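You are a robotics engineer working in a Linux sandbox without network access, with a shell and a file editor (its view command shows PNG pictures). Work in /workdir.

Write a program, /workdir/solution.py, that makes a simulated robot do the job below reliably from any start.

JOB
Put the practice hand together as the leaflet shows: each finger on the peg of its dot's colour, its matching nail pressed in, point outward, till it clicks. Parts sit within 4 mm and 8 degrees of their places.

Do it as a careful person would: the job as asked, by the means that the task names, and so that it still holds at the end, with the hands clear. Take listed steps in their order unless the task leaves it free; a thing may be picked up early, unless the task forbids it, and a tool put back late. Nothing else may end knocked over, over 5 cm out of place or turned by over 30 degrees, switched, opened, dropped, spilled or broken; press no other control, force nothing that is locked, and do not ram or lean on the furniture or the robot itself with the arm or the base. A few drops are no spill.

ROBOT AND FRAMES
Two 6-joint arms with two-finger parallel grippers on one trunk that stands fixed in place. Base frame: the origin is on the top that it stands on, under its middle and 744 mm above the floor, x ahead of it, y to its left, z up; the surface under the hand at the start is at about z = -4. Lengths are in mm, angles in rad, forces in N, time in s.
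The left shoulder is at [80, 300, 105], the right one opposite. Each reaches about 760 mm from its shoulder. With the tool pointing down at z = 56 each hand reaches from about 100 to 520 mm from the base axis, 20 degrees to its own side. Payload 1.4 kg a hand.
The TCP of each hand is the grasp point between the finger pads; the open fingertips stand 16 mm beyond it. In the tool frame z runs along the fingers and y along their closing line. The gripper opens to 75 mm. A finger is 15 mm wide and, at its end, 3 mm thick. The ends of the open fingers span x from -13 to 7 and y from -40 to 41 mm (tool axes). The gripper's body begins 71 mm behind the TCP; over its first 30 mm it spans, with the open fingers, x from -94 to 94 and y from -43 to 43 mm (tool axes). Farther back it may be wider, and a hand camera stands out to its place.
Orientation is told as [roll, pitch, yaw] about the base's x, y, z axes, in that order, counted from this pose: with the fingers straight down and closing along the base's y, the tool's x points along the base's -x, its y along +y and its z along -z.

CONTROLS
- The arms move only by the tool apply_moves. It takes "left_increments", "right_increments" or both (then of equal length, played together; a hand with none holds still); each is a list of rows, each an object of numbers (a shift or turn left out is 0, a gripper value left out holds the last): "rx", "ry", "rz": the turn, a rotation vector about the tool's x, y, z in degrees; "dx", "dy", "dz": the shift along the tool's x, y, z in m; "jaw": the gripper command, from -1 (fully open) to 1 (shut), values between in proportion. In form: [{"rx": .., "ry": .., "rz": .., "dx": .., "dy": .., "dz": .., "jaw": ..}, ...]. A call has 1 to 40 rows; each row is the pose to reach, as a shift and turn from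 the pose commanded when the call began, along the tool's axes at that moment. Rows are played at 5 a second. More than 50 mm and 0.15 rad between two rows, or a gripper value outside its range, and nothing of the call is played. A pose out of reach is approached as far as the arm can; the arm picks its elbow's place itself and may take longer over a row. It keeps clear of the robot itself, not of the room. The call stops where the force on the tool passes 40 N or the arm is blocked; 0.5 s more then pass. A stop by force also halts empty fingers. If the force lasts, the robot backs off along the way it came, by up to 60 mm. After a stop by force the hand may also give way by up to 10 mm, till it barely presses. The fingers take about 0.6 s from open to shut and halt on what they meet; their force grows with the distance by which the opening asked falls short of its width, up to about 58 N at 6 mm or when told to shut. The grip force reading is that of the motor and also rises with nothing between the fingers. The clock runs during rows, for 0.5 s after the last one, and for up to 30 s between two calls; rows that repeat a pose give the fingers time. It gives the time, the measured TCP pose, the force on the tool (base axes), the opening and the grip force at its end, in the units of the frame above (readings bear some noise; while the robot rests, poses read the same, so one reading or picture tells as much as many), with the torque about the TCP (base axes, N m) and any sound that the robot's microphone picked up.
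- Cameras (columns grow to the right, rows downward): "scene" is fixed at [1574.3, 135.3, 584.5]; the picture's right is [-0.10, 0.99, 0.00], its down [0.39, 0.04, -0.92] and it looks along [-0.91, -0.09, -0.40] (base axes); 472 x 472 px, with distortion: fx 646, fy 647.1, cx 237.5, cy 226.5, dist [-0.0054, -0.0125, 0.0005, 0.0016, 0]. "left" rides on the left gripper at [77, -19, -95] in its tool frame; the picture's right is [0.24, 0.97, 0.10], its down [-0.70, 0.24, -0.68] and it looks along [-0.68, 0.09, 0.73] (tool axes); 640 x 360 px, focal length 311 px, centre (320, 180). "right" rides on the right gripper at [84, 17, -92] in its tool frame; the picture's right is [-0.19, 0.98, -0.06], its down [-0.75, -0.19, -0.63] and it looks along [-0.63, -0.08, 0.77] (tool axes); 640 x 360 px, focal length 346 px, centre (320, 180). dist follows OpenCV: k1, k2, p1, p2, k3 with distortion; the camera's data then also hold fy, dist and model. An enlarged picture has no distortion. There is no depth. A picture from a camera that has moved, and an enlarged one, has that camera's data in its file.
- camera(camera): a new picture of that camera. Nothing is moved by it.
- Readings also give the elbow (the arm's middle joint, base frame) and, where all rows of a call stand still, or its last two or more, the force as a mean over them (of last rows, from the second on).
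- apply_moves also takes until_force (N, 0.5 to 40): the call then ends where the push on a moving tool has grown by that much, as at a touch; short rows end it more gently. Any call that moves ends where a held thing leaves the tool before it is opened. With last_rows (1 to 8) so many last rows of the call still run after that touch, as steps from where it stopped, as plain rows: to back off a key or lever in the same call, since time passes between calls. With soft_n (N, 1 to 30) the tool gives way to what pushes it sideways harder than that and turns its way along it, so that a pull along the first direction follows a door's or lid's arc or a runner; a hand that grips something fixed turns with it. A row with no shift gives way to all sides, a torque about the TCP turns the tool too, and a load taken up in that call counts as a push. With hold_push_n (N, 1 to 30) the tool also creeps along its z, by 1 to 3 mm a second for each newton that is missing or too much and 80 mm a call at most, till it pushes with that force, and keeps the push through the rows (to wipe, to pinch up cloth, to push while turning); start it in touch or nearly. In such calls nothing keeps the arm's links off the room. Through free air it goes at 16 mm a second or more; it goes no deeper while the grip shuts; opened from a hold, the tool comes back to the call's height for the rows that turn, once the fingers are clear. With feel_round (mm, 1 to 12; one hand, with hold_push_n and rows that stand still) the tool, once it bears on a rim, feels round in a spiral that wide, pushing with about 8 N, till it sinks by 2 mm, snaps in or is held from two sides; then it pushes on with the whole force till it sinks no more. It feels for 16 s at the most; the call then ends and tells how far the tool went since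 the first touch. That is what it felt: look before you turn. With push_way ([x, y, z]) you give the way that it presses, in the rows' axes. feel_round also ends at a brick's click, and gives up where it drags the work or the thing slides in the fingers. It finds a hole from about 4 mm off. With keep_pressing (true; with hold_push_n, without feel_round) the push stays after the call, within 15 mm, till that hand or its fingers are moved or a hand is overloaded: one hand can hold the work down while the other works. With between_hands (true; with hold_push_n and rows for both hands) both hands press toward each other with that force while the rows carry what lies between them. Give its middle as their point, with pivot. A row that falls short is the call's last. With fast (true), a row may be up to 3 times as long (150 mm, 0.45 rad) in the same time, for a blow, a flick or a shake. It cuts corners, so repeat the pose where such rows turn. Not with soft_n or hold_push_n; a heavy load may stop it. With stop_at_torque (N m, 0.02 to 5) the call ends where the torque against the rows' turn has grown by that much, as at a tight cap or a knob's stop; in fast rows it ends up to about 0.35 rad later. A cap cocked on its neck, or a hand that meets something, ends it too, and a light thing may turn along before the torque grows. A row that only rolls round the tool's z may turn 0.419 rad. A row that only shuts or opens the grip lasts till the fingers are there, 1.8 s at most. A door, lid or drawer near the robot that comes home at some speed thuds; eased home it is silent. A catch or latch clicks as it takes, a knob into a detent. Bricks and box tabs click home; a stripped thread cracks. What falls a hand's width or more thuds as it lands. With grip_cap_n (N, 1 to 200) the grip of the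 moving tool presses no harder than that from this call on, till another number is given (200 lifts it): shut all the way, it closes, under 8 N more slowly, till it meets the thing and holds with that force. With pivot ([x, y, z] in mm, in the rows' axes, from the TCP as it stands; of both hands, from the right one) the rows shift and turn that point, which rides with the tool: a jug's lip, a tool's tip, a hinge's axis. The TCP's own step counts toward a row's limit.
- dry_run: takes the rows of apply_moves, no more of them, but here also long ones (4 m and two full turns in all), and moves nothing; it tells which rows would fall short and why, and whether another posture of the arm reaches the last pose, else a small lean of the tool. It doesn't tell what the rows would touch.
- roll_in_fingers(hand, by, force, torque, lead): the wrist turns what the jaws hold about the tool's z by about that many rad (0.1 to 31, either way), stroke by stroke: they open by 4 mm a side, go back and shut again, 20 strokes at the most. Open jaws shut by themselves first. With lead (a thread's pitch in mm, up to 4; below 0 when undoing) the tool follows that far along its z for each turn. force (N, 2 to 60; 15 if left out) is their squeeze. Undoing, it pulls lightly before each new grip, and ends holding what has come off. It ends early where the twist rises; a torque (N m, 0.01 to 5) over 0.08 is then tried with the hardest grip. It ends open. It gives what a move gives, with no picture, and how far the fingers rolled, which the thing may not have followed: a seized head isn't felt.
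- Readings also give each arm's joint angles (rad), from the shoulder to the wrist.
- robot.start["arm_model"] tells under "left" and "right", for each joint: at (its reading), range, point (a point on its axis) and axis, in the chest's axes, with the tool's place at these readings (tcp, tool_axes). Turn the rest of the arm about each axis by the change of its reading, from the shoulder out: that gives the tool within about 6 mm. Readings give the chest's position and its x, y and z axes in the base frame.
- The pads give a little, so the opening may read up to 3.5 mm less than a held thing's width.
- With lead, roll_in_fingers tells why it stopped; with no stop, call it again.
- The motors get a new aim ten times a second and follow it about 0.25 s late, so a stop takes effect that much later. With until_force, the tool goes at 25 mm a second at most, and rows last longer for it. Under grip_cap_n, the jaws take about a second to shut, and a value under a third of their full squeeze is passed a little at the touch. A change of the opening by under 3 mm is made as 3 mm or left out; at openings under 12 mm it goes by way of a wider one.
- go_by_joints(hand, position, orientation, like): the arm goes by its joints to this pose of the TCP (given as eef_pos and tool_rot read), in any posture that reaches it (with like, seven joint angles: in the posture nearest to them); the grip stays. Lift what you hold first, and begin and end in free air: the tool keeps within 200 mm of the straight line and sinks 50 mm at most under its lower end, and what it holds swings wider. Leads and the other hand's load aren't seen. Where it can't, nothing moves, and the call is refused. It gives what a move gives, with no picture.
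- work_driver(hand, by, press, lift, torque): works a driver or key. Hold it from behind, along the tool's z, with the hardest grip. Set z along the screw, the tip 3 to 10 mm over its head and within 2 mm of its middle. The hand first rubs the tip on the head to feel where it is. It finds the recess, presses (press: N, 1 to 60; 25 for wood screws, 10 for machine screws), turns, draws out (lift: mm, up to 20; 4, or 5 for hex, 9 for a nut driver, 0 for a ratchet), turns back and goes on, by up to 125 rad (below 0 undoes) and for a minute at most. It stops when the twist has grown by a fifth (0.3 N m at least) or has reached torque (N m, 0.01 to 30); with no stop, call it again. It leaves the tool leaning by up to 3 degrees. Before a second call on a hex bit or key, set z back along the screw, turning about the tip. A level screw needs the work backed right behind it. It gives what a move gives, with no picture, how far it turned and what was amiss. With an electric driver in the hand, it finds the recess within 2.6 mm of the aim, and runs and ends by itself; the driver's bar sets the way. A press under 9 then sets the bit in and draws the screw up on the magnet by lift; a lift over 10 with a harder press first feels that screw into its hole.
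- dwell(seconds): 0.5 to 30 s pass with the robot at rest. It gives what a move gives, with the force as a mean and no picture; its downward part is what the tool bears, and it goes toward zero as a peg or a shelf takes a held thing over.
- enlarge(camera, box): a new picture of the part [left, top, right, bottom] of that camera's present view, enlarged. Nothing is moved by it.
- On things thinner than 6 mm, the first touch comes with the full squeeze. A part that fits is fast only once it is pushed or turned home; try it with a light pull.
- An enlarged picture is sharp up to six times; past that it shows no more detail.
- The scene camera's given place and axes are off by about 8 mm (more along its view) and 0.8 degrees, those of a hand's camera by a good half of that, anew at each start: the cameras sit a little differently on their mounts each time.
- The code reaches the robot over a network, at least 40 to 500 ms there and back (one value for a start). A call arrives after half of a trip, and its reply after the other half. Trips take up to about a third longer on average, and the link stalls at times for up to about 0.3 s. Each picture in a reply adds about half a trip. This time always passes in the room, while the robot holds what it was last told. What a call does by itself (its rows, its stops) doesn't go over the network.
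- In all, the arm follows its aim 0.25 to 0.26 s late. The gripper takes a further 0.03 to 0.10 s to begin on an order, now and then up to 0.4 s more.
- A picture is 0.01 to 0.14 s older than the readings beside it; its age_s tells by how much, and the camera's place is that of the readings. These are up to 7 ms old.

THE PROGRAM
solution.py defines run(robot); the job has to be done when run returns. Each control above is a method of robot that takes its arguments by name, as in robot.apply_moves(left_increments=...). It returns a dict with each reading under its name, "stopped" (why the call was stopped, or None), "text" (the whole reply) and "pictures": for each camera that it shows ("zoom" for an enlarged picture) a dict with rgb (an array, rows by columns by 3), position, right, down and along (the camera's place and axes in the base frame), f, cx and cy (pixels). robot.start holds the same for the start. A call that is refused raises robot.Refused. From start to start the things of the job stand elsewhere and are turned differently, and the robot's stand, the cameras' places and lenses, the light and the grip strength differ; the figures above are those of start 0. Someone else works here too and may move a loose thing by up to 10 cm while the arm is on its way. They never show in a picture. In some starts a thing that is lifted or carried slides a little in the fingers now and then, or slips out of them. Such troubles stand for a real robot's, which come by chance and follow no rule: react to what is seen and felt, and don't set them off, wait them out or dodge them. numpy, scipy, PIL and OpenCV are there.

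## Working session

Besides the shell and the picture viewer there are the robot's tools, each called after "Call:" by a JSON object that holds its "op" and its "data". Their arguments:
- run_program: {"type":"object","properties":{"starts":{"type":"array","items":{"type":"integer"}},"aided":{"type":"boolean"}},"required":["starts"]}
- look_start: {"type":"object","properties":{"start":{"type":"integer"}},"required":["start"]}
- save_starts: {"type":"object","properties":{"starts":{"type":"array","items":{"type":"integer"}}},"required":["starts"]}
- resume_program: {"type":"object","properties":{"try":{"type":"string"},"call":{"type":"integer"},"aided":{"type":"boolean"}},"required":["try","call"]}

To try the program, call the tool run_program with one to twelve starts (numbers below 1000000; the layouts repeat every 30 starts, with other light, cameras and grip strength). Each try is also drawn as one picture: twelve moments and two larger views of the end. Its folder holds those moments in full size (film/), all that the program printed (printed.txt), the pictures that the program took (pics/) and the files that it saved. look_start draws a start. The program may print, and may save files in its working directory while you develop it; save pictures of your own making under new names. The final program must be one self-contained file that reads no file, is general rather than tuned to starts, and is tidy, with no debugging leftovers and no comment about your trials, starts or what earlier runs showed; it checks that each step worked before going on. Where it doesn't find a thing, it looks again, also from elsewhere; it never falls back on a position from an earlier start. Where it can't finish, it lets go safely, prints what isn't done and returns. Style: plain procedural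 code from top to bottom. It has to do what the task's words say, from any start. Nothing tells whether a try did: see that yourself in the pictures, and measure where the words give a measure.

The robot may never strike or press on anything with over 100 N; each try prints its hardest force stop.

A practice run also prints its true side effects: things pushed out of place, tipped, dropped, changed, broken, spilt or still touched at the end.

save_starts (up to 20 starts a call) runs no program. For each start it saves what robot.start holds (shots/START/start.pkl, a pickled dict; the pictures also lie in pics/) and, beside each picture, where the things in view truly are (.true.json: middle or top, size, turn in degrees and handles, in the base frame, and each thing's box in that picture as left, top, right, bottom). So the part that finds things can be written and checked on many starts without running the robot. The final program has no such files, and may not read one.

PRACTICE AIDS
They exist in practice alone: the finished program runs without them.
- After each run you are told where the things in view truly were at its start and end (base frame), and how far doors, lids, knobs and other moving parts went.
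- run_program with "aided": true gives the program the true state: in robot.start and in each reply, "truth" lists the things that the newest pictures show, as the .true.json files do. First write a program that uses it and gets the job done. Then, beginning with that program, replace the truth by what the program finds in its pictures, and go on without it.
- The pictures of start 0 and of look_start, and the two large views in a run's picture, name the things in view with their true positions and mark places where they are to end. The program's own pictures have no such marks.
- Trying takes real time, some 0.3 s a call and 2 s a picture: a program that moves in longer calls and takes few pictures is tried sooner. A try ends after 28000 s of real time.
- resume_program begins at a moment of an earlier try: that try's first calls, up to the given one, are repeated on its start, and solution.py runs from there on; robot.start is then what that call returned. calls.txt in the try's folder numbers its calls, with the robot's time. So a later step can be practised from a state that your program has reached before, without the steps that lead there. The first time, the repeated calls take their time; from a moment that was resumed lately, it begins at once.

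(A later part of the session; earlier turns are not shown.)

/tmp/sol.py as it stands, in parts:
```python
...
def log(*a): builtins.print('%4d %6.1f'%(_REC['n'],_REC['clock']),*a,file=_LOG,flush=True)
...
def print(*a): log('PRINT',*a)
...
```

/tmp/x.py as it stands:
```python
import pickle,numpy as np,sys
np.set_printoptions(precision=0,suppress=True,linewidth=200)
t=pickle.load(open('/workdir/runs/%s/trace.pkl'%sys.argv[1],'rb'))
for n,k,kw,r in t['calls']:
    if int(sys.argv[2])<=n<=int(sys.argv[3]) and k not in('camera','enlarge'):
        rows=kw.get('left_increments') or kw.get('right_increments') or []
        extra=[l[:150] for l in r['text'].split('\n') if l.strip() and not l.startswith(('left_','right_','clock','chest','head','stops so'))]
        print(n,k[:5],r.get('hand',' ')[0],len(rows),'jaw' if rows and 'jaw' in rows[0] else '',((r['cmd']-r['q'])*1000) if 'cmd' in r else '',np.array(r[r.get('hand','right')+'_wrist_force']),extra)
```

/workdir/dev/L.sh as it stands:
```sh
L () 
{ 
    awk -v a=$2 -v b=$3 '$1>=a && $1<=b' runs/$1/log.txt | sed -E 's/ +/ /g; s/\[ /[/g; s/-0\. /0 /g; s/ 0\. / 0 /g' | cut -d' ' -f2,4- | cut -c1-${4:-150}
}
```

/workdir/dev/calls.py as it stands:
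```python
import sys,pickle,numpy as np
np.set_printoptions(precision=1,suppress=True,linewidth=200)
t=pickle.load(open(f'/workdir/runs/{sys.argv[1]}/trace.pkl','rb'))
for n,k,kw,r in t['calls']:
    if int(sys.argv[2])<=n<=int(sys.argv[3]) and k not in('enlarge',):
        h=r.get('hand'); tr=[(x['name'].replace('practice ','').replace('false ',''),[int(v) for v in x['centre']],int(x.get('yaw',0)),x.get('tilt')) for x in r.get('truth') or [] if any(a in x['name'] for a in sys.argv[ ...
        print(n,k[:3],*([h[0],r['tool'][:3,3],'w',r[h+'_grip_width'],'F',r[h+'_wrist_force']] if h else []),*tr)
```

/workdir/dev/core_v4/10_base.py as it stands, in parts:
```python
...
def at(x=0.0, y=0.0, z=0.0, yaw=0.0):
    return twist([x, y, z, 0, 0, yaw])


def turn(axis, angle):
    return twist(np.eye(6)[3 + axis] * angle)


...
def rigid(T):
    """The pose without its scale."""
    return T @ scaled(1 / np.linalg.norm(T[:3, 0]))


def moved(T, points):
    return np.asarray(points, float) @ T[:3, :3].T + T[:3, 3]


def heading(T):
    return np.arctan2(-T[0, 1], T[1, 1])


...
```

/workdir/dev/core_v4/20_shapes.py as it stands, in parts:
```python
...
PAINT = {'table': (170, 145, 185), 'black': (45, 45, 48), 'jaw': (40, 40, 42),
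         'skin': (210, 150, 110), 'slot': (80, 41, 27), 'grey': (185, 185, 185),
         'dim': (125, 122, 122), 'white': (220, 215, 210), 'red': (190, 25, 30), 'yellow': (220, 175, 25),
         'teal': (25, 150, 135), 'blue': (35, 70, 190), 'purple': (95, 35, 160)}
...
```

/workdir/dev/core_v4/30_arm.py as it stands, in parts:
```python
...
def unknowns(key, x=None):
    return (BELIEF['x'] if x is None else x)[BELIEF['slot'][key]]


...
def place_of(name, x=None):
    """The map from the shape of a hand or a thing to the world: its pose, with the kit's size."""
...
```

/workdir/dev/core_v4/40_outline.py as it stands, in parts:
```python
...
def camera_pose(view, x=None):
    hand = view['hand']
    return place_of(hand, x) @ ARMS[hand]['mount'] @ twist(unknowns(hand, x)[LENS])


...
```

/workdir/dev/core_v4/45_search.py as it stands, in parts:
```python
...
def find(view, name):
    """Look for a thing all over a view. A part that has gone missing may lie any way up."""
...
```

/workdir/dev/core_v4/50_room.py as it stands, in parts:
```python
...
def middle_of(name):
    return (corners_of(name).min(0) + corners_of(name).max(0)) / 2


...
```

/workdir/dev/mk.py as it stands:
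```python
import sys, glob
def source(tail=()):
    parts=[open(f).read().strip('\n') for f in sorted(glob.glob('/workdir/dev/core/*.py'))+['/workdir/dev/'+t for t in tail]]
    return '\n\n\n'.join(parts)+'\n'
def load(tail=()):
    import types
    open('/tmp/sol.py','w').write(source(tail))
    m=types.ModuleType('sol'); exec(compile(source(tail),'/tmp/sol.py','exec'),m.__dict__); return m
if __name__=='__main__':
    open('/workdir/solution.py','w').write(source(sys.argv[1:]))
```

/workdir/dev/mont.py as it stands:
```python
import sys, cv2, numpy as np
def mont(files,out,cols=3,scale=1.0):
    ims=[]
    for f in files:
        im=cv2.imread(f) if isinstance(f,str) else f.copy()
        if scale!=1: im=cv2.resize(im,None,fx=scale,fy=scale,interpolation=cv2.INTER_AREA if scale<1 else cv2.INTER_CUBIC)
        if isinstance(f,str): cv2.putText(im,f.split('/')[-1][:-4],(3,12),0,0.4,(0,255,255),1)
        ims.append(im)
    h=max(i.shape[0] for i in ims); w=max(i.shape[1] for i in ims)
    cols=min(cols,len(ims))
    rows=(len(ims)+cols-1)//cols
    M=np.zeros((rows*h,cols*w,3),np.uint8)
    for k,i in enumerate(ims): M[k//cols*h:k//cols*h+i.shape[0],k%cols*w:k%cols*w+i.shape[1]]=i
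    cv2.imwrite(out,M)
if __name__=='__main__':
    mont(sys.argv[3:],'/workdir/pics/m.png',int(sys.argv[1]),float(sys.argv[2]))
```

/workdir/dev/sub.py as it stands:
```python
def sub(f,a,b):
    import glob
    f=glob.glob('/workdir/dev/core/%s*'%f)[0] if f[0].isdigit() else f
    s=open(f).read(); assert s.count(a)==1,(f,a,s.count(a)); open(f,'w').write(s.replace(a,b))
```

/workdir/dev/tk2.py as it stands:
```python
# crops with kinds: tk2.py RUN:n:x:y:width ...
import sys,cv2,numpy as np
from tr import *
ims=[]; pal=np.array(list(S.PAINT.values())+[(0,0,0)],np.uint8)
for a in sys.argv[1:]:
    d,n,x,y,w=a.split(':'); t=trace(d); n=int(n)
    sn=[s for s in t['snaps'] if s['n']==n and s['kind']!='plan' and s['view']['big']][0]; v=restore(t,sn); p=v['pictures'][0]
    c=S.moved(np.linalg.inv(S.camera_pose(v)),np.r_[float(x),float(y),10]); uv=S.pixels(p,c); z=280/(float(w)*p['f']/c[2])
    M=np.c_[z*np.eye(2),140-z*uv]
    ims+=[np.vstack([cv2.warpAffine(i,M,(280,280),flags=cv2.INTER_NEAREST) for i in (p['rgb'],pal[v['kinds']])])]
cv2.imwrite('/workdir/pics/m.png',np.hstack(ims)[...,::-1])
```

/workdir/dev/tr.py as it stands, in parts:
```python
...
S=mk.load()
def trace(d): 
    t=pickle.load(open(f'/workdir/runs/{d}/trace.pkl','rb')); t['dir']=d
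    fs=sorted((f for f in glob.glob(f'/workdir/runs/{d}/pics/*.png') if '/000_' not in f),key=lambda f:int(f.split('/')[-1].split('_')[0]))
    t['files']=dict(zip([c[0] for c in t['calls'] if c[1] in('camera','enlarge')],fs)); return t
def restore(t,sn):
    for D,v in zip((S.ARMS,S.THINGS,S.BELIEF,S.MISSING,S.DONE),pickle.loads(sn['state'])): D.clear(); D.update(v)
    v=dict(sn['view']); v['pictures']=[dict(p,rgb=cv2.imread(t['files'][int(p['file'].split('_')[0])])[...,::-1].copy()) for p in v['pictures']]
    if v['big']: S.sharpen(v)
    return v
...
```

```bash
cd /workdir; . dev/L.sh; L 023_start102 0 160 175 | grep -v -E "False|measure . (lel|rir)" | head -50
```

```text
20 find l teal finger True tef:31 (None, array([410., 62., -0., 0., 0., 81.]))
20 find l blue finger True blf:15 (None, array([400., -144., 0., -0., -0., -180.]))
20 find l yellow finger True yef:30 (None, array([221., 136., 0., -0., -0., 52.]))
20 find l purple finger True puf:27 (None, array([418., -162., 0., 0., 0., -180.]))
20 find l red finger True ref:3 (None, array([279., -52., 0., -0., -0., 93.]))
32 find l blue finger True blf:13 (None, array([424., -161., 0., 0., -0., -178.]))
32 measure l yef:94 cam [-0.8 -0.2 4.2] [2.1 -3.4 0 0 0 0.1]
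32 measure l puf:72 cam [0.2 -0.2 0.2] [0.9 -0.1 0 0 0. -0.1]
32 measure l ref:98 cam [-0.2 0.2 -0.4] [-0.2 0.2 0 0 0 0.1]
44 find r leaflet True lel:68 (None, array([700., -331., 0., 0., -0., 85.]))
44 find r blue finger True blf:18 (None, array([420., -164., 0., 0., -0., -178.]))
44 measure r puf:64 NOT purple finger cam [0 0 0.] [0. 0 0 0 0 0.]
44 measure r ref:100 cam [2.5 -1.5 0.9] [-1. 1.4 0 0 0 0. ]
69 find l teal finger True tef:12 (None, array([425., 67., -0., 0., 0., 80.]))
69 measure l blf:77 cam [-7.2 7.8 6.8] [1.4 0.5 -0.1 0 0 -0.4]
69 measure l yef:89 cam [-1.3 -0.5 -0.2] [0.5 0.7 0 0 0 0.1]
69 measure l puf:47 NOT purple finger cam [0 0 0.] [0 0 0 0 0 0.]
69 find l purple finger True puf:39 (None, array([331., 14., 0., -0., -0., -113.]))
69 measure l ref:86 cam [-2.4 1. 2.3] [0.3 -0.4 0 0 0 -0.1]
81 find l blue finger True blf:32 (None, array([393., -180., 0., 0., 0., 179.]))
95 find r teal finger True tef:31 (None, array([427., 67., 0., 0., 0., 80.]))
95 PRINT no free way for the right hand
122 measure l tef:94 cam [-0.5 -0.5 0.3] [-0.8 -0.4 0 0. 0 0 ]
122 find l blue finger True blf:24 (None, array([421., -165., 0., -0., -0., -178.]))
122 measure l yef:88 cam [2.3 -1.6 -1.6] [-0.3 -1.3 0 0. 0 -0.3]
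122 measure l puf:99 cam [0.3 -0.3 -0.5] [0. 0.2 0 0. 0 0. ]
122 measure l ref:98 cam [0.2 -0.4 -0.4] [-0.1 0 0. 0 0. -0.1]
135 PRINT no free way for the right hand
141 PRINT the left arm stopped: out of reach
143 PRINT the left arm stopped: out of reach
145 PRINT the left arm stopped: out of reach
147 PRINT the left arm stopped: out of reach
151 PRINT Not done: teal finger, blue finger, yellow finger, purple finger, red finger, teal nail, blue nail, yellow nail, purple nail, red nail
151 END 301 s
```

View /workdir/runs/023_start102/film.png

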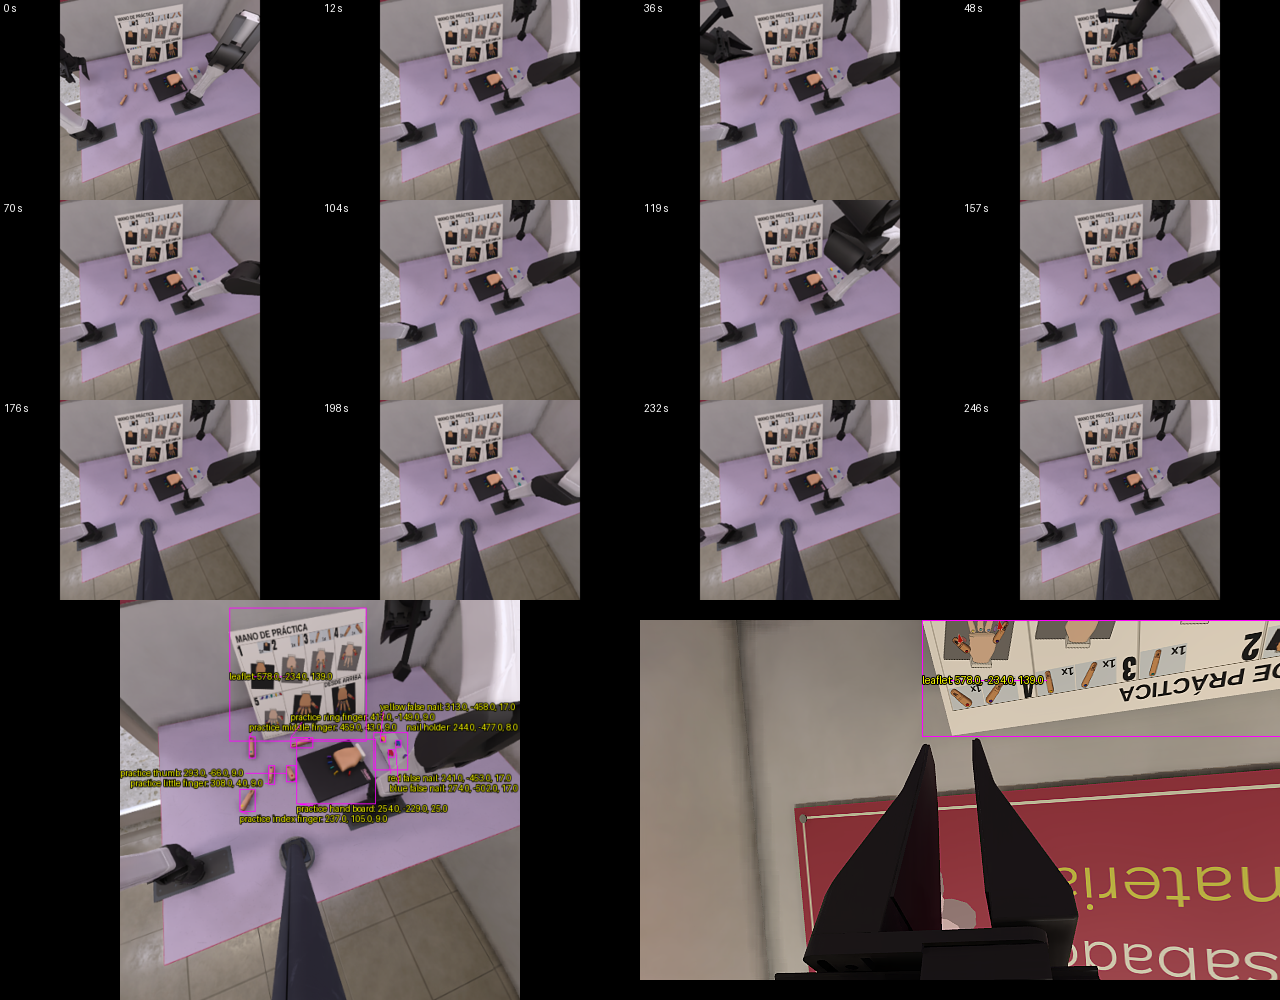

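```bash
cd /workdir/dev; cat > tb.py <<'E'
# whole overview with kinds: tb.py RUN:n ...
import sys,cv2,numpy as np
from tr import *
ims=[]; pal=np.array(list(S.PAINT.values())+[(0,0,0)],np.uint8)
for a in sys.argv[1:]:
    d,n=a.split(':'); t=trace(d); n=int(n)
    sn=[s for s in t['snaps'] if s['n']==n and s['kind']!='plan' and s['view']['big']][0]; v=restore(t,sn); p=v['pictures'][0]
    ims+=[np.hstack([cv2.resize(i,(640,360),interpolation=cv2.INTER_AREA) for i in (p['rgb'],pal[v['kinds']])])]
cv2.imwrite('/workdir/pics/m2.png',np.vstack(ims)[...,::-1])
E
python3 tb.py 023_start102:44 023_start102:20; python3 tk2.py 023_start102:20:415:-150:120 023_start102:32:420:-150:120 023_start102:69:420:-150:120 023_start102:69:320:10:120
```

```text
(no output)
```

View /workdir/pics/m2.png

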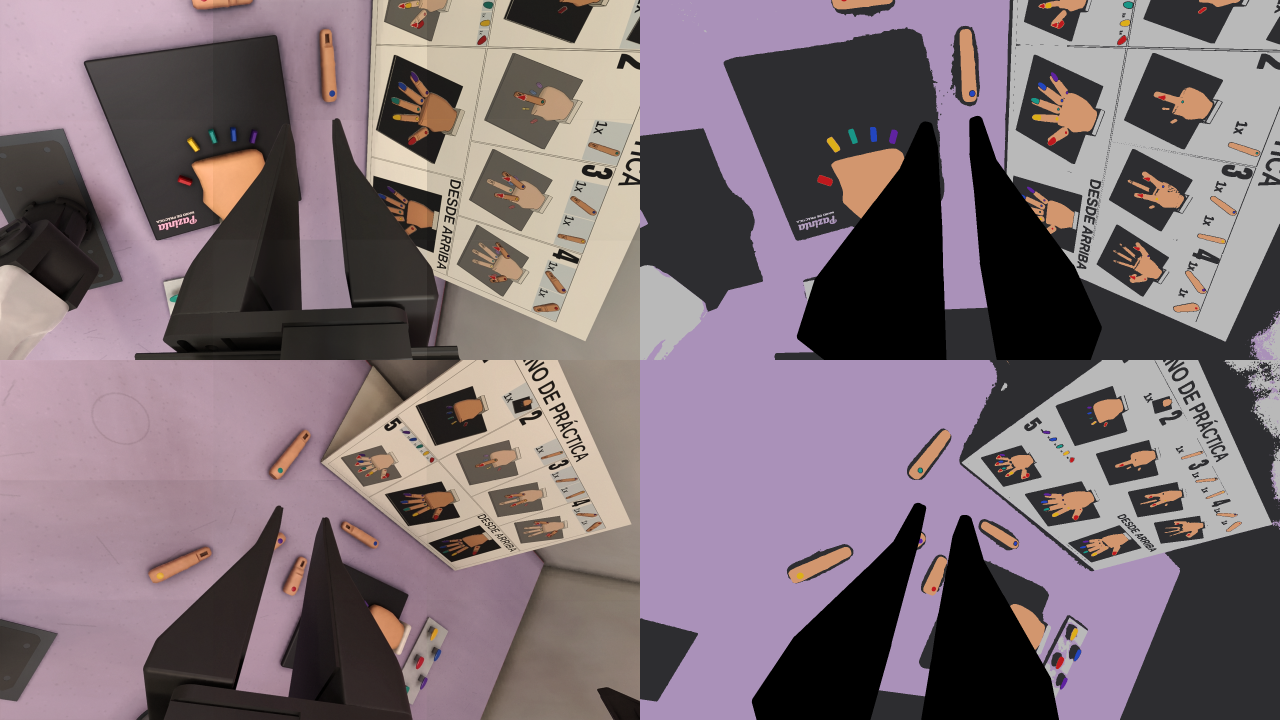

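View /workdir/pics/m.png

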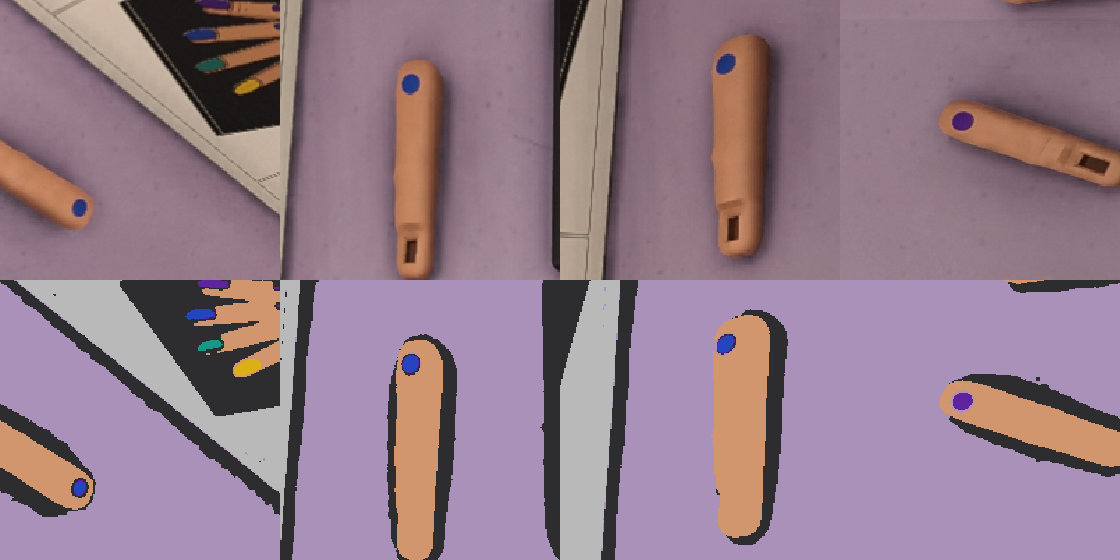

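```bash
cd /workdir/dev; cat > tf.py <<'E'
# debug one find: tf.py RUN:n:name ...
import sys,numpy as np
from tr import *
np.set_printoptions(precision=2,suppress=True,linewidth=200)
bs,ft,bl,mf=S.best_spot,S.fit,S.blobs,S.misfit
for a in sys.argv[1:]:
    d,n,name=a.split(':'); t=trace(d); n=int(n)
    sn=[s for s in t['snaps'] if s['n']==n and s['kind']=='find' and s['args']==name][0]; v=restore(t,sn); B=[];F=[]
    def best_spot(*a): r=bs(*a); B.append(r); return r
    def fit(*a): r=ft(*a); T=S.place_of(name,r[0]); F.append('%d@%d,%d,%d'%(100*r[2].get(name,0),*T[:2,3],np.degrees(S.heading(T)))); return r
    def misfit(*a): r=mf(*a); F[-1]+=' m%.2f'%r; return r
    S.best_spot,S.fit,S.misfit=best_spot,fit,misfit; sz=S.unknowns('size'); r=S.find(v,name)
    print(a,r,'size',sz,'cam',S.camera_pose(v)[:3,3].round(),len(B),['%.2f@%d,%d,%d'%(s,p[0],p[1],np.degrees(p[3])) for p,s in sorted(B,key=lambda b:-b[1])[:4]],F[:6])
E
python3 tf.py 023_start102:20:leaflet 023_start102:32:leaflet 023_start102:44:leaflet 023_start102:32:board 023_start102:44:board 023_start102:69:board 023_start102:81:board 023_start102:122:board "023_start102:20:purple finger"; cat tr.py
```

```text
023_start102:20:leaflet False size [0. 0.] cam [320. 210. 446.] 17 ['0.71@756,-361,317', '0.69@759,-366,318', '0.69@650,-474,267', '0.69@522,-151,269'] ['16@750,-361,-41', '20@755,-367,-41', '9@650,-480,-91', '47@544,-177,-89', '47@544,-176,-89', '17@541,-35,-95']
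023_start102:32:leaflet False size [-0.02  0.  ] cam [212.  43. 478.] 9 ['0.64@684,-116,106', '0.61@527,-119,208', '0.61@525,-120,207', '0.58@574,-43,173'] ['25@683,-116,107', '11@531,-120,-150', '12@528,-118,-153']
023_start102:44:leaflet True size [-0.02  0.  ] cam [234. -91. 437.] 17 ['0.81@621,-229,264', '0.79@621,-228,264', '0.78@622,-229,264', '0.76@1118,-781,254'] ['64@581,-223,-92', '64@580,-223,-91', '64@581,-223,-92', '12@1127,-776,-100', '6@1108,-781,-106', '18@831,-558,-96']
023_start102:32:board False size [-0.02  0.  ] cam [212.  43. 478.] 1 ['0.25@792,-40,194'] []
023_start102:44:board False size [-0.02  0.  ] cam [231. -90. 446.] 8 ['0.49@270,-208,185', '0.47@560,-193,244', '0.38@548,-380,272', '0.27@841,-633,299'] []
023_start102:69:board False size [-0.01 -0.04] cam [ 28.  77. 563.] 118 ['0.45@516,-210,235', '0.30@789,-60,197', '0.22@776,-380,212', '0.20@771,-306,283'] []
023_start102:81:board False size [-0.   -0.04] cam [ 63. 127. 772.] 10 ['0.43@482,-398,263', '0.39@482,-232,267', '0.24@2873,2368,9', '0.16@6001,3959,97'] []
023_start102:122:board False size [-0.   -0.04] cam [ 22.  77. 560.] 135 ['0.50@535,-198,230', '0.27@871,-44,170', '0.22@818,-449,326', '0.21@808,-296,307'] []
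023_start102:20:purple finger True size [-0.02  0.  ] cam [310. 209. 465.] 18 ['0.62@915,-944,209', '0.61@417,-160,180', '0.32@220,137,50', '0.32@433,62,78'] ['42@916,-946,-153 m0.14', '34@896,-905,24 m0.25', '81@418,-162,-179 m0.21', '27@416,-112,3 m0.49']
import mk,pickle,cv2,glob,numpy as np,viz
from mont import mont
np.set_printoptions(precision=2,suppress=True,linewidth=200)
S=mk.load()
def trace(d): 
    t=pickle.load(open(f'/workdir/runs/{d}/trace.pkl','rb')); t['dir']=d
    fs=sorted((f for f in glob.glob(f'/workdir/runs/{d}/pics/*.png') if '/000_' not in f),key=lambda f:int(f.split('/')[-1].split('_')[0]))
    t['files']=dict(zip([c[0] for c in t['calls'] if c[1] in('camera','enlarge')],fs)); return t
def restore(t,sn):
    for D,v in zip((S.ARMS,S.THINGS,S.BELIEF,S.MISSING,S.DONE),pickle.loads(sn['state'])): D.clear(); D.update(v)
    v=dict(sn['view']); v['pictures']=[dict(p,rgb=cv2.imread(t['files'][int(p['file'].split('_')[0])])[...,::-1].copy()) for p in v['pictures']]
    if v['big']: S.sharpen(v)
    return v
def snap(t,n,k=0): return [s for s in t['snaps'] if s['n']==n and s['kind']!='plan'][k]
if __name__=='__main__':
    import sys; t=trace(sys.argv[1]); ims=[]
    for n in map(int,sys.argv[3:]):
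        sn=snap(t,n); v=restore(t,sn)
        if v['big']: ims.append(cv2.resize(viz.overlay(S,v,list(S.THINGS)),(640,360),interpolation=cv2.INTER_AREA)); continue
        names,a,k=sn['args']; print(n,S.measure(v,names,*a,**k)); ims+=[viz.overlay(S,v,names,j) for j in range(len(v['pictures']))]
    mont(ims,'/workdir/pics/m.png',2 if len(ims)<5 else 4,float(sys.argv[2]))
```

```bash
cd /workdir; . dev/L.sh; L 023_start90 85 200 170 | grep -v -E "False|measure . (lel|rir|bob|hoh|blf|puf|ref|yef)" | head -48
```

```text
91 STEP pick teal finger right [0 -7.3 14.1] p-54 r0 k-13 r None
96 measure r tef:93 cam [-3.3 -1. 0.7] [2.7 -4.3 0 0.1 0 0.5]
99 lower 18.0 +0 [0 -1.5 -5.4] [0.2 0.4 0 ] lag [4. -5. 9. -10. 1. -7.]
101 measure r tef:75 cam [0 -0.2 0 ] [-0.4 -0.1 0 0. 0 -0.1]
104 lower 0.0 +0 [-0.4 0.2 0.5] [-0.2 0 0.2] lag [5. -6. 2. -5. -4. 4.]
105 PRINT the jaws have missed the teal finger
106 STEP look_for teal finger 0
118 find r teal finger True tef:71 (None, array([740., -79., -0., 0., 0., 92.]))
118 STEP pick teal finger right [0 8.8 14.1] p-54 r0 k-13 r None
123 measure r tef:84 cam [0.6 -0.3 -0.2] [-2.2 0.5 0 0.1 0 -0.3]
126 lower 18.0 +0 [-1.5 -0.7 -2.9] [0.5 0.5 -0.2] lag [-1. -13. 16. -23. 2. -4.]
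128 measure r tef:79 cam [1. 1. 0.3] [-2.4 2.6 -0.2 0 0. -0.7]
131 lower 0.0 +0 [-0.6 0.1 0 ] [0 -0.1 0.1] lag [-1. -3. -6. 1. -2. -3.]
132 PRINT the jaws have missed the teal finger
133 STEP look_for teal finger 0
145 find r purple finger True puf:28 (None, array([706., -186., -0., 0., 0., 19.]))
145 STEP look_for teal finger 1
156 find r red finger True ref:21 (None, array([584., -96., -0., 0., 0., 118.]))
156 find r teal finger True tef:54 (None, array([740., -87., -0., 0., 0., 93.]))
156 STEP pick teal finger right [-0.2 12.9 14. ] p-52 r2 k-13 r None
160 measure r tef:96 cam [-1.7 0.1 0.2] [7.7 -4.2 0.2 -0.1 0 1. ]
160 lower 18.0 +-3 [-2.7 -10.8 24.9] [0.8 -0.5 0.8] lag [3. -7. 25. -15. -2. 3.]
160 PRINT a place is out of the right arm's reach
160 STEP pick teal finger right [0 13.6 14.2] p-54 r0 k-13 r None
164 measure r tef:86 cam [0.1 -0.1 0 ] [-1.8 0.9 0 0. 0 -0.4]
167 lower 18.0 +0 [-0.8 -0.5 -2.9] [0.6 0 0 ] lag [2. -14. 16. -17. 1. 4.]
169 measure r tef:69 cam [1. 1.3 0.5] [-2.7 4.3 -0.2 0 0 -0.9]
173 lower 0.0 +1 [-0.5 0.3 1.4] [0. -0.1 -0.1] lag [1. 5. 4. -8. 2. -5.]
174 PRINT the jaws have missed the teal finger
175 STEP look_for teal finger 0
188 find r teal finger True tef:40 (None, array([740., -84., -0., 0., 0., 93.]))
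188 STEP pick teal finger right [0 8.7 14.1] p-54 r0 k-13 r None
193 measure r tef:87 cam [-0.3 -0.2 -0.1] [1.3 -2.1 0 0. 0 0.1]
196 lower 18.0 +0 [-1.6 -1.1 -7.5] [0.4 0.7 0.1] lag [-1. -7. -2. -4. 1. 0.]
198 measure r tef:78 cam [0.2 0.1 0.1] [-2.1 0.8 -0.1 0 0 -0.4]
```

```bash
cd /workdir; . dev/L.sh; L 023_start106 520 800 180 | grep -v -E "False|measure . (lel|rir|bob|hoh|blf|puf|ref|yef|tef)" | head -60
```

```text
520 lower 0.0 +0 [-0.4 -1. 0.3] [-0.2 -0.1 0.1] lag [2. -7. 13. -11. -8. 4.]
524 STEP insert red finger right [0.2 -14.5 4.7] p0 r0 k0 r
531 lower 20.7 +0 [0.8 0.9 -0.3] [-0.2 0 0. ] lag [1. -7. 12. -7. -6. -3.]
536 lower 11.7 +0 [0.3 0.1 0.4] [0 -0.1 -0.1] lag [3. -7. 10. -5. -8. -6.]
537 press 0 0.6 [-0.7 -0.5 0.6] [-0.1 0 0.1] F [0.4, 0.3, 1.4] 19.4 rel [0.4 0.8 0.6 0 -0.1 -0.1]
538 press 4 0.3 [-1. -0.1 0.3] [-0.1 0 0 ] F [-1.5, 0.1, 4.8] 19.4 rel [0.8 0.6 0.3 0 -0.1 0 ]
539 press 11 -0.3 [-0.8 -0.3 -0.3] [0. 0 0.3] F [-0.2, -0.5, 10.6] 19.4 rel [0.7 0.6 -0.3 0 0. -0.3]
540 press 1 0.4 [-0.7 -0.4 0.4] [0.1 0 0.3] F [0.7, 1.5, 2.7] 19.4 rel [0.5 0.7 0.4 0 0.1 -0.3]
545 SEATED red finger [-0.2 0.5 0 -0.3 -0.3 -0.3] 0
545 STEP look_for teal nail 0
557 find r teal nail True ten:100 ('holder', array([258., -323., 13., -0., 0., -101.]))
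557 find r blue nail True bln:100 ('holder', array([353., -388., 13., 0., -0., -101.]))
557 find r yellow nail True yen:37 ('holder', array([396., -350., 13., -0., 0., -101.]))
557 find r purple nail True pun:53 ('holder', array([284., -375., 13., -0., 0., -101.]))
557 find r red nail True ren:52 ('holder', array([327., -336., 13., 0., -0., -101.]))
557 STEP pick teal nail right [0. -2.4 5.9] p0 r0 k0 t holder
561 measure r ten:100 cam [0 0 -0.] [-0.5 0.2 0 0 0 -0.5]
564 lower 18.0 +0 [-0.6 0.4 -0.4] [0 0.1 0.2] lag [-7. 0 3. -6. 5. 11.]
566 measure r ten:99 cam [0 0 -0.] [-0.3 0 0 0 0. 0 ]
569 lower 0.0 +0 [0 0.5 -0.3] [0. -0.2 -0.2] lag [-10. 1. 1. -2. 6. 12.]
573 measure r ten:95 cam [0 0 -0.] [0.1 -0.4 0.1 0.4 -1.7 0.4]
573 STEP set_down teal nail right [-0.1 -2.5 5.3] p0 r-1 k0 t [417. -289. 1. 1. -23. -176.]
576 measure r ten:95 cam [0. 0 0.] [0 0 0 -0.1 0.1 0.3]
579 lower 2.0 +0 [0.8 0.4 0 ] [-0.2 -0.2 0.2] lag [-3. -2. 6. -6. -1. 7.]
580 press 1 0.4 [-0.2 -0.9 0.4] [0. -0.1 0 ] F [-0.3, 0.0, 1.2] 13.7 rel [-183.5 -44.2 -16.7 13. 10.6 78.1]
584 measure r ten:95 cam [0 -0.1 -0.2] [-0.1 0.4 -0.1 0.1 0 0.2]
584 STEP pick teal nail right [0. -2.4 5.9] p0 r0 k0 r None
589 measure r ten:100 cam [0 0 -0.1] [0.1 -1. 0.2 0.3 -0.1 -0.1]
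592 lower 18.0 +0 [-0.9 0.1 0 ] [-0.3 0 0.1] lag [1. -2. 9. -12. -6. 4.]
594 measure r ten:100 cam [0 0 -0.] [0 0 0 0.1 -0.1 -0.1]
597 lower 0.0 +0 [-0.2 0.1 -0.4] [0.1 0.2 -0.1] lag [-1. -2. 6. -9. -4. 5.]
601 measure r ten:98 cam [0 0 0.] [-0.1 0.4 -0.2 0.1 -0.2 -0.1]
601 STEP insert teal nail right [0.1 -2.9 4.9] p0 r0 k0 r
604 measure r ten:96 cam [0. 0 -0.] [0 0.1 0.1 -0.1 0.3 0 ]
606 measure r ten:96 tef:96 blf:92 yef:98 puf:99 bob:100 cam [-0.2 0 0.1] [0 0.1 0.1 0 0.1 0 ]
608 lower 14.9 +0 [-0.1 -0.5 -1.8] [0.3 0.4 0.1] lag [0 -9. 11. -10. 4. 2.]
610 measure r ten:96 tef:96 blf:99 yef:93 puf:99 bob:100 cam [0. 0 -0.1] [-0.1 0.1 0.1 0 0.2 0.1]
613 lower 5.9 +0 [0 0.6 0.1] [0.1 0.1 0 ] lag [-2. -12. 10. -8. -1. 5.]
614 press 0 3.0 [0.8 0.3 3.1] [-0.1 -0.4 0.1] F [1.5, 0.6, 2.0] 13.7 rel [0.1 -0.9 3. -0.4 -0.1 -0.1]
615 press 4 -0.3 [1.1 -0.1 -0.2] [0 -0.5 0.1] F [-1.5, -0.5, 4.1] 13.7 rel [-0.3 -1.1 -0.3 -0.5 0 -0.1]
616 press 11 -1.1 [1.1 -0.1 -1. ] [0.1 -0.5 0.1] F [-0.9, -0.2, 9.4] 13.7 rel [-0.4 -1.1 -1.1 -0.5 0.1 -0.1]
617 press 18 -1.9 [1.5 -0.5 -1.8] [0.2 -0.5 0.1] F [0.6, -0.2, 17.1] 13.7 rel [-0.9 -1.4 -1.9 -0.5 0.2 -0.1]
618 TEXT ['heard: snap'] None
618 press 24 -2.9 [1.5 -0.2 -2.8] [0.3 -0.6 0.1] F [0.2, 0.9, 23.4] 13.7 snap rel [-0.7 -1.5 -2.9 -0.6 0.3 -0.1]
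619 TEXT ['heard: pop'] None
619 press 1 4.9 [3.2 2.2 5. ] [-0.4 -1.2 0.1] F [0.2, -0.3, 1.6] 13.7 pop rel [1.4 -3.8 4.9 -1.2 -0.4 -0.1]
624 measure r ten:9 tef:99 blf:98 yef:97 puf:99 bob:100 NOT teal nail cam [0. -0.1 0 ] [0. 0 0. 0 0. 0.]
624 PRINT the teal nail is not where it was
624 STEP look_for teal nail 0
636 measure r yen:0 NOT yellow nail cam [0. 0 0.] [0 0 0. 0 0 0.]
636 measure r ren:0 NOT red nail cam [0. 0 0.] [0. 0 0. 0 0. -0.]
636 STEP look_for teal nail 1
647 measure r pun:82 cam [0.2 -0.1 -0.1] [-0.2 0 -0.1 0 0. 0 ]
647 STEP look_for teal nail 2
658 measure r bln:100 cam [0. 0 -0.] [0 -0.2 0 0 0. -0.2]
658 measure r ren:100 cam [0 0 0.] [0. -0.2 0 0 0 0. ]
658 STEP look_for teal nail 3
669 find r teal nail True ten:56 ('board', array([337., -129., 12., 61., -5., 162.]))
669 STEP pick teal nail right [0.4 -1.9 8.1] p-24 r-20 k0 t board
673 measure r ten:9 NOT teal nail cam [0 0 0.] [0. 0 0 0 0 -0.]
```

```bash
cd /workdir; python3 /tmp/x.py 023_start106 613 628 | sed -E 's/\["(right|left) joints allow[^"]*"/[/' | cut -c1-150; python3 dev/calls.py 023_start106 610 670 "teal false nail" | cut -c1-200 | tail -8; grep -h -B1 -A1 "heard: pop" runs/02*/log.txt | grep -v TEXT | sed -E 's/ +/ /g' | cut -c1-110; grep -E "STEP|PRINT|find.*teal nail True" runs/023_start106/log.txt | awk '$1>660' | grep -v look_for | sed -E 's/ +/ /g' | cut -c1-130; cd dev; python3 tr.py 023_start106 1 624 673
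```

```text
613 apply r 1  [ -2. -12.  10.  -8.  -1.   5.] [-0.  0.  0.] []
614 apply r 3  [ -1.  -4.  13. -11.  -2.   5.] [2. 1. 2.] []
615 apply r 3  [ -1.   8.  14. -16.  -6.   5.] [-2. -0.  4.] []
616 apply r 4  [ -2.  33.  30. -44. -15.   6.] [-1. -0.  9.] []
617 apply r 3  [ -1.  57.  46. -74. -24.   6.] [ 1. -0. 17.] []
618 apply r 3  [ -3.  79.  58. -95. -31.   8.] [ 0.  1. 23.] [, 'heard: snap']
619 apply r 15  [-2.  5. 18. -9. -3.  6.] [ 0. -0.  2.] [, 'heard: pop']
620 apply r 2 jaw [ 0.  5.  6. -4. -4.  5.] [-1. -1.  1.] []
621 apply r 6  [  1. -18.   3.  -2.   0.  -1.] [-4. -1. -3.] []
622 apply r 2 jaw [ -0. -17.   5.  -1.  -1.  -1.] [ 1.  0. -0.] []
625 apply r 2 jaw [ -1. -11.   4.   0.  -1.  -0.] [1. 1. 0.] []
626 apply r 17  [ -4. -11.   5.  -3.   2.   1.] [-1.  0.  3.] []
627 cam ('teal nail', [336, -117, 14], 112, 53)
637 app r [ 266.7 -113.1  225.8] w 74.5 F [-1.4, -0.7, -2.4] ('teal nail', [336, -117, 14], 112, 53)
638 cam ('teal nail', [336, -117, 14], 112, 53)
648 app r [ 321.8 -127.7  122.5] w 74.5 F [-2.6, 0.3, -0.2] ('teal nail', [336, -117, 14], 112, 53)
649 cam ('teal nail', [336, -117, 14], 112, 53)
659 app r [210.2  66.  294.9] w 74.5 F [1.0, -0.1, -0.9] ('teal nail', [336, -117, 14], 112, 53)
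660 cam ('teal nail', [336, -117, 14], 112, 53)
670 app r [210.   65.7 295.9] w 22.8 F [0.8, -0.6, -0.1] ('teal nail', [336, -117, 14], 112, 53)
 416 484.0 press 24 -7.5 [-2.6 -1.1 -7.6] [ 0.4 0.9 -0.2] F [-1.0, 0.7, 21.6] 13.9 snap rel [-1. 2.8 -7.5 0.9 
 418 490.5 press 3 -0.9 [-0.4 -0. -0.9] [0.1 0.1 0. ] F [1.7, 1.2, 4.4] 13.9 rel [ 0. 0.4 -0.9 0.1 0.1 -0.1]
--
 700 762.6 press 24 -2.6 [-1.4 1.4 -2.6] [-0.3 -0.3 -0.1] F [-3.1, -1.1, 23.5] 13.3 snap rel [ 1.3 -1.6 -2.7 -
 701 766.6 press 3 0.0 [0.1 0.2 0. ] [-0.1 -0.1 0.2] F [-0.9, -0.9, 3.5] 13.3 pop rel [-0.1 -0.2 0. -0.1 -0.1 
--
 618 645.0 press 24 -2.9 [ 1.5 -0.2 -2.8] [ 0.3 -0.6 0.1] F [0.2, 0.9, 23.4] 13.7 snap rel [-0.7 -1.5 -2.9 -0.
 619 648.6 press 1 4.9 [3.2 2.2 5. ] [-0.4 -1.2 0.1] F [0.2, -0.3, 1.6] 13.7 pop rel [ 1.4 -3.8 4.9 -1.2 -0.4 
 669 686.8 find r teal nail True ten:56 ('board', array([ 337., -129., 12., 61., -5., 162.]))
 669 686.8 STEP pick teal nail right [ 0.4 -1.9 8.1] p-24 r-20 k0 t board
 673 698.2 PRINT the teal nail is not where it was
 687 711.6 find r teal nail True ten:70 ('board', array([ 341., -116., 13., 13., -9., -60.]))
 687 711.6 STEP pick teal nail right [ 0. -2.5 6.6] p-8 r0 k0 t board
 691 724.4 PRINT the teal nail is not where it was
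 787 811.8 find l teal nail True ten:13 ('board', array([ 335., -131., 13., -57., 21., 132.]))
 787 811.8 STEP pick teal nail left [ 2.3 -14.8 4.2] p4 r43 k-12 r board
 791 821.8 PRINT the teal nail is not where it was
1113 1137.6 PRINT Not done: teal nail, blue nail, yellow nail, purple nail, red nail
624 ['teal finger', 'blue finger', 'yellow finger', 'purple finger', 'board']
673 []
```

View /workdir/pics/m.png

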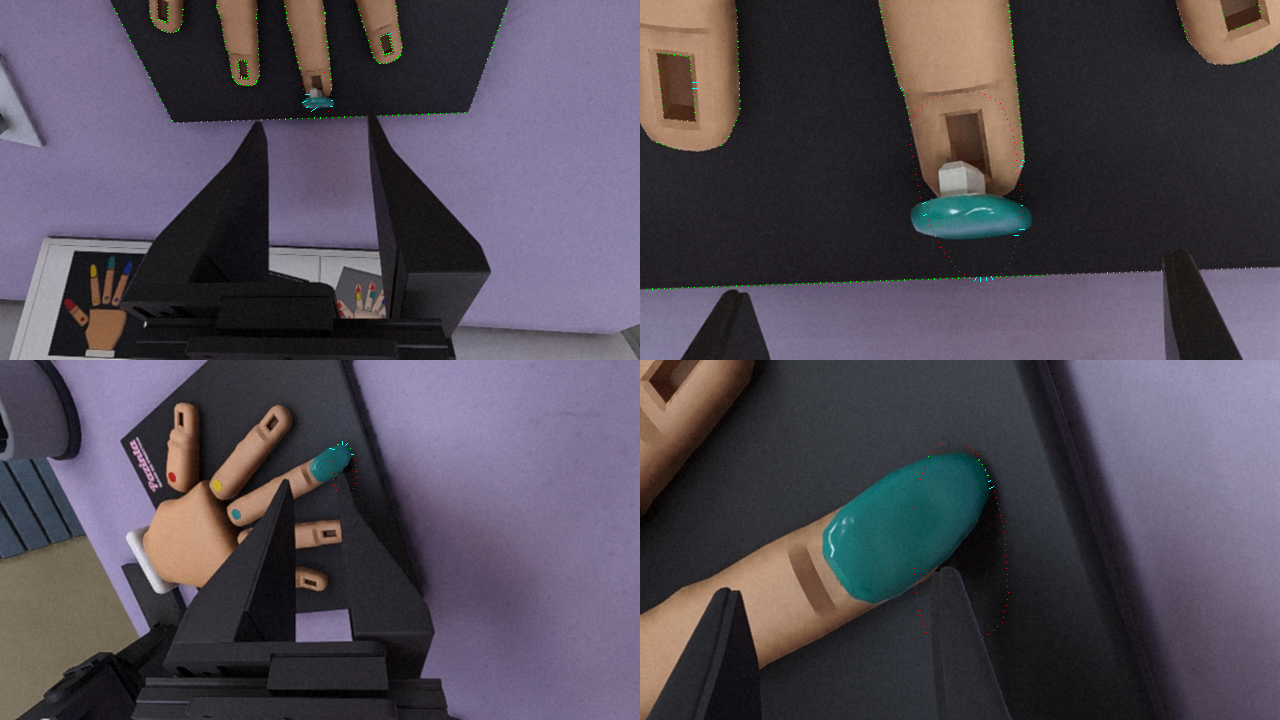

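```bash
cd /workdir; cat > /tmp/y.py <<'E'
import glob,re,sys,numpy as np
for f in sorted(sum((glob.glob(f'/workdir/runs/{b}_*/log.txt') for b in sys.argv[1:]),[])):
    L=open(f).read().split('\n'); out=None; g=''
    for l in L:
        w=l.split()
        if 'STEP' in l:
            if out: print(out)
            if 'insert' in l: g=' '.join(w[-4:])
            out='%s %s %s%s %s |'%(f.split('/')[3][1:],w[0],w[4][:2],w[5][0],g) if 'push_home' in l else None
        elif out and ' press ' in l:
            v=np.array(re.findall(r'\[([-\d. ]+)\]',l)[0].split(),float); out+=' %s:%s(%.1f)%s'%(w[3],w[4],np.hypot(*v[:2]),'*'*('snap' in l))
        elif out and 'PRINT' in l: out+=' '+l[18:50]
E
python3 /tmp/y.py '01[5-9]' '02*'; cat dev/t_top.py | head -30
```

```text
21_start30 316 tef p0 r2 k0 r | 0:0.7(0.4) 4:-0.0(0.2) 11:-0.9(0.9) 1:0.4(0.1)
21_start37 444 ten p0 r10 k0 r | 0:2.1(0.6) 4:1.4(0.3) 11:-0.3(0.7) 18:-2.4(0.7)* 3:-0.6(1.4)
21_start43 583 yen p0 r-5 k0 t | 0:1.1(0.1) 4:0.4(0.8) 11:-0.2(0.1) 18:-2.7(0.3)* 3:-1.0(0.2)
21_start43 680 ren p0 r0 k0 t | 0:5.2(0.9) 4:4.0(1.6) 11:-1.7(3.6)* 3:-0.2(2.4)
21_start49 775 ten p-10 r-1 k-1 r | 0:1.5(1.1) 4:0.6(1.3) 11:-1.1(1.6) 18:-2.5(2.1) 24:-3.6(2.6) 29:-6.1(4.3) 3:0.6(1.1) the teal nail is not home yet
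21_start49 796 ten p-10 r-1 k-1 r | 0:2.2(1.7) 4:0.9(1.1) 11:-0.7(1.0) 18:-2.2(0.7) 24:-4.6(1.9)* 3:0.2(1.2)
21_start57 281 tef p0 r0 k0 r | 0:0.9(0.5) 4:-0.1(0.2) 11:-0.7(0.4) 1:0.3(0.6) the teal finger is not home yet
21_start57 297 tef p0 r0 k0 r | 0:0.4(0.1) 4:-0.4(0.6) 11:-0.9(0.9) 1:0.3(0.7) the teal finger is not home yet
21_start57 313 tef p0 r0 k0 r | 0:0.7(0.7) 4:0.2(0.4) 11:-0.4(0.8) 1:0.6(0.6) the teal finger is not home yet
21_start57 332 tef p0 r0 k0 r | 0:0.3(0.4) 4:-0.3(0.7) 11:-0.9(0.4) 1:0.2(0.3) the teal finger is not home yet
21_start57 348 tef p0 r0 k0 r | 0:3.6(1.4) 4:0.1(0.5) 11:-0.7(0.8) 1:0.5(0.4) the teal finger is not home yet
21_start57 368 tef p0 r0 k0 r | 0:0.5(0.5) 4:0.1(0.8) 11:-0.7(0.8) 1:0.6(0.8) the teal finger is not home yet
21_start57 384 tef p0 r0 k0 r | 0:0.6(1.8) 4:-0.0(1.9) 11:-0.8(1.3) 1:0.2(1.7) the teal finger is not home yet
21_start57 401 tef p0 r0 k0 r | 0:0.5(0.2) 4:0.1(0.3) 11:-0.9(0.7) 1:0.3(0.3) the teal finger is not home yet
21_start57 417 tef p0 r0 k0 r | 0:2.9(1.0) 4:0.1(0.4) 11:-0.6(0.7) 1:0.6(0.4) the teal finger is not home yet
21_start57 437 tef p0 r0 k0 r | 0:1.2(0.3) 4:-0.0(0.8) 11:-0.8(1.5) 1:0.3(0.2) the teal finger is not home yet
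21_start57 454 tef p0 r0 k0 r | 0:0.3(0.6) 4:-0.2(0.9) 11:-0.8(1.1) 1:0.1(0.3) the teal finger is not home yet
21_start57 470 tef p0 r0 k0 r | 0:0.4(0.3) 4:0.1(0.4) 11:-0.7(0.7) 1:0.2(0.1) the teal finger is not home yet
21_start57 486 tef p0 r0 k0 r | 0:0.3(0.2) 4:-0.2(0.4) 11:-0.6(0.8) 1:0.2(0.5) the teal finger is not home yet
22_start67 941 ten p0 r11 k0 r | 0:2.4(0.9) 4:1.4(1.4) 11:0.1(1.0) 18:-0.7(1.4) 24:-4.3(1.1)* 3:-0.9(0.5)
22_start70 720 ten p-7 r0 k0 r | 0:4.0(1.5) 4:2.9(0.4) 11:-0.3(2.8) 18:-2.2(4.8) 24:-8.2(6.4)* 3:-1.3(1.6)
22_start79 423 ten p-16 r0 k0 r | 0:1.2(0.2) 4:0.3(0.8) 11:-1.3(1.1) 18:-2.9(1.6) 24:-4.4(2.2)* 3:-0.1(0.7)
22_start81 589 ren p0 r10 k0 t | 0:1.8(0.3) 4:0.9(0.5) 11:-0.6(2.2) 18:-1.5(2.8)* 3:0.2(0.5)
22_start83 922 pun p0 r13 k0 t | 0:0.8(0.3) 4:0.4(0.6) 11:-0.0(0.3) 18:-0.4(0.4) 24:-2.2(0.2)* 3:-0.6(0.3)
22_start87 706 ten p0 r1 k0 r | 0:1.2(0.2) 4:-0.1(0.3) 11:-1.9(1.0) 18:-2.9(1.6) 24:-4.7(2.4)* 3:-0.6(1.0)
23_start108 631 pun p0 r-11 k0 t | 0:0.5(0.6) 4:0.1(0.4) 11:-0.3(0.4) 18:-1.2(0.4) 24:-2.6(0.6)* 1:-0.7(0.6)
23_start97 364 ten p0 r11 k0 r | 0:1.7(1.1) 4:0.9(1.0) 11:-0.2(1.6) 18:-2.0(1.6)* 1:0.5(1.1)
_click=click_in
def click_in(robot,hand,name,goal,forces): _click(robot,hand,name,goal,forces if forces[0]==4 or name[0] in 'ty' else ())
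```

```bash
cd /workdir/dev; python3 - <<'E'
from sub import sub
sub('45','''    """The poses in which a thing may rest on a level top, the usual one first."""''','''    """The poses in which a thing may rest on a top, or lean on what stands there, the usual one first."""''')
sub('45','''    rests = [at(z=''','''        tumbles += [turn(0, pitch) for pitch in (0.6, 0.95, -0.5) if parent]
    rests = [at(z=''')
E
cat > tg.py <<'E'
# replay all finds of one part: tg.py RUN name from to
import sys,time,numpy as np
from tr import *
d,name,a,b=sys.argv[1:]; t=trace(d); ft,mf=S.fit,S.misfit
for sn in t['snaps']:
    if sn['kind']!='find' or sn['args']!=name or not int(a)<=sn['n']<=int(b): continue
    v=restore(t,sn); F=[]; t0=time.time()
    def fit(*a): r=ft(*a); T=S.rigid(S.place_of(name,r[0])); F.append([r[2].get(name,0),0,np.degrees(S.heading(T)),np.degrees(np.arcsin(T[2,1])),np.degrees(np.arctan2(-T[2,0],T[2,2]))]); return r
    def misfit(*a): r=mf(*a); F[-1][1]=r; return r
    S.fit,S.misfit=fit,misfit; r=S.find(v,name); F.sort(key=lambda f:f[1]-f[0])
    print(sn['n'],int(r),S.moved(S.place_of(name),S.middle_of(name)).round() if r else '','%.0fs'%(time.time()-t0),' | '.join('%d-%d y%d p%d r%d'%(100*f[0],100*f[1],*f[2:]) for f in F[:4]))
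E
python3 tg.py 023_start106 "teal nail" 630 830
```

```text
636 1 [ 338. -118.   24.] 3s 100-5 y124 p51 r-13 | 91-17 y125 p45 r-12 | 53-26 y-49 p51 r-26 | 33-33 y-54 p33 r-6
647 1 [ 341. -118.   17.] 3s 69-5 y82 p52 r4 | 63-5 y104 p52 r-8 | 38-69 y173 p0 r-100 | 40-71 y178 p0 r-45
658 1 [ 338. -118.   24.] 3s 96-3 y124 p51 r-13 | 83-9 y127 p47 r-10 | 44-41 y-44 p51 r-31 | 31-31 y-60 p34 r0
669 1 [ 338. -121.   23.] 3s 73-18 y66 p50 r18 | 66-27 y171 p0 r-40 | 69-40 y170 p0 r-89 | 64-36 y0 p1 r37
687 0  3s 60-3 y-72 p33 r3 | 46-2 y-152 p58 r6 | 50-16 y10 p63 r10 | 52-38 y113 p35 r-7
704 1 [ 338. -119.   24.] 3s 94-8 y17 p50 r14 | 76-36 y128 p40 r-11 | 37-53 y-41 p33 r-6 | 40-57 y151 p-27 r5
715 1 [ 339. -119.   23.] 3s 90-5 y136 p53 r8 | 61-10 y-48 p35 r6 | 57-15 y-23 p52 r5 | 52-16 y132 p-28 r-10
726 1 [ 338. -119.   23.] 3s 79-2 y129 p-34 r-6 | 81-5 y131 p52 r6 | 84-9 y124 p43 r-5 | 41-15 y-50 p31 r-14
737 0  0s 0-0 y105 p0 r0 | 0-0 y105 p0 r0
750 0  0s 0-0 y105 p0 r0 | 0-0 y105 p0 r0
762 0  0s 0-0 y105 p0 r0 | 0-0 y105 p0 r0
774 0  0s 0-0 y105 p0 r0 | 0-0 y105 p0 r0
787 1 [ 337. -124.   15.] 4s 100-0 y140 p0 r47 | 81-0 y139 p1 r177 | 60-4 y-41 p0 r43 | 64-29 y154 p-26 r-8
804 1 [ 340. -118.   18.] 4s 80-29 y125 p40 r-12 | 43-6 y62 p56 r-6 | 44-37 y-47 p32 r-12 | 51-63 y136 p16 r-1
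815 1 [ 338. -118.   23.] 4s 82-12 y11 p51 r10 | 66-29 y167 p57 r29 | 65-48 y124 p37 r-11 | 38-35 y-51 p32 r-11
826 1 [ 338. -118.   24.] 3s 100-3 y124 p51 r-13 | 64-16 y-54 p53 r-9 | 45-13 y-73 p14 r-2 | 50-31 y-47 p34 r9
```

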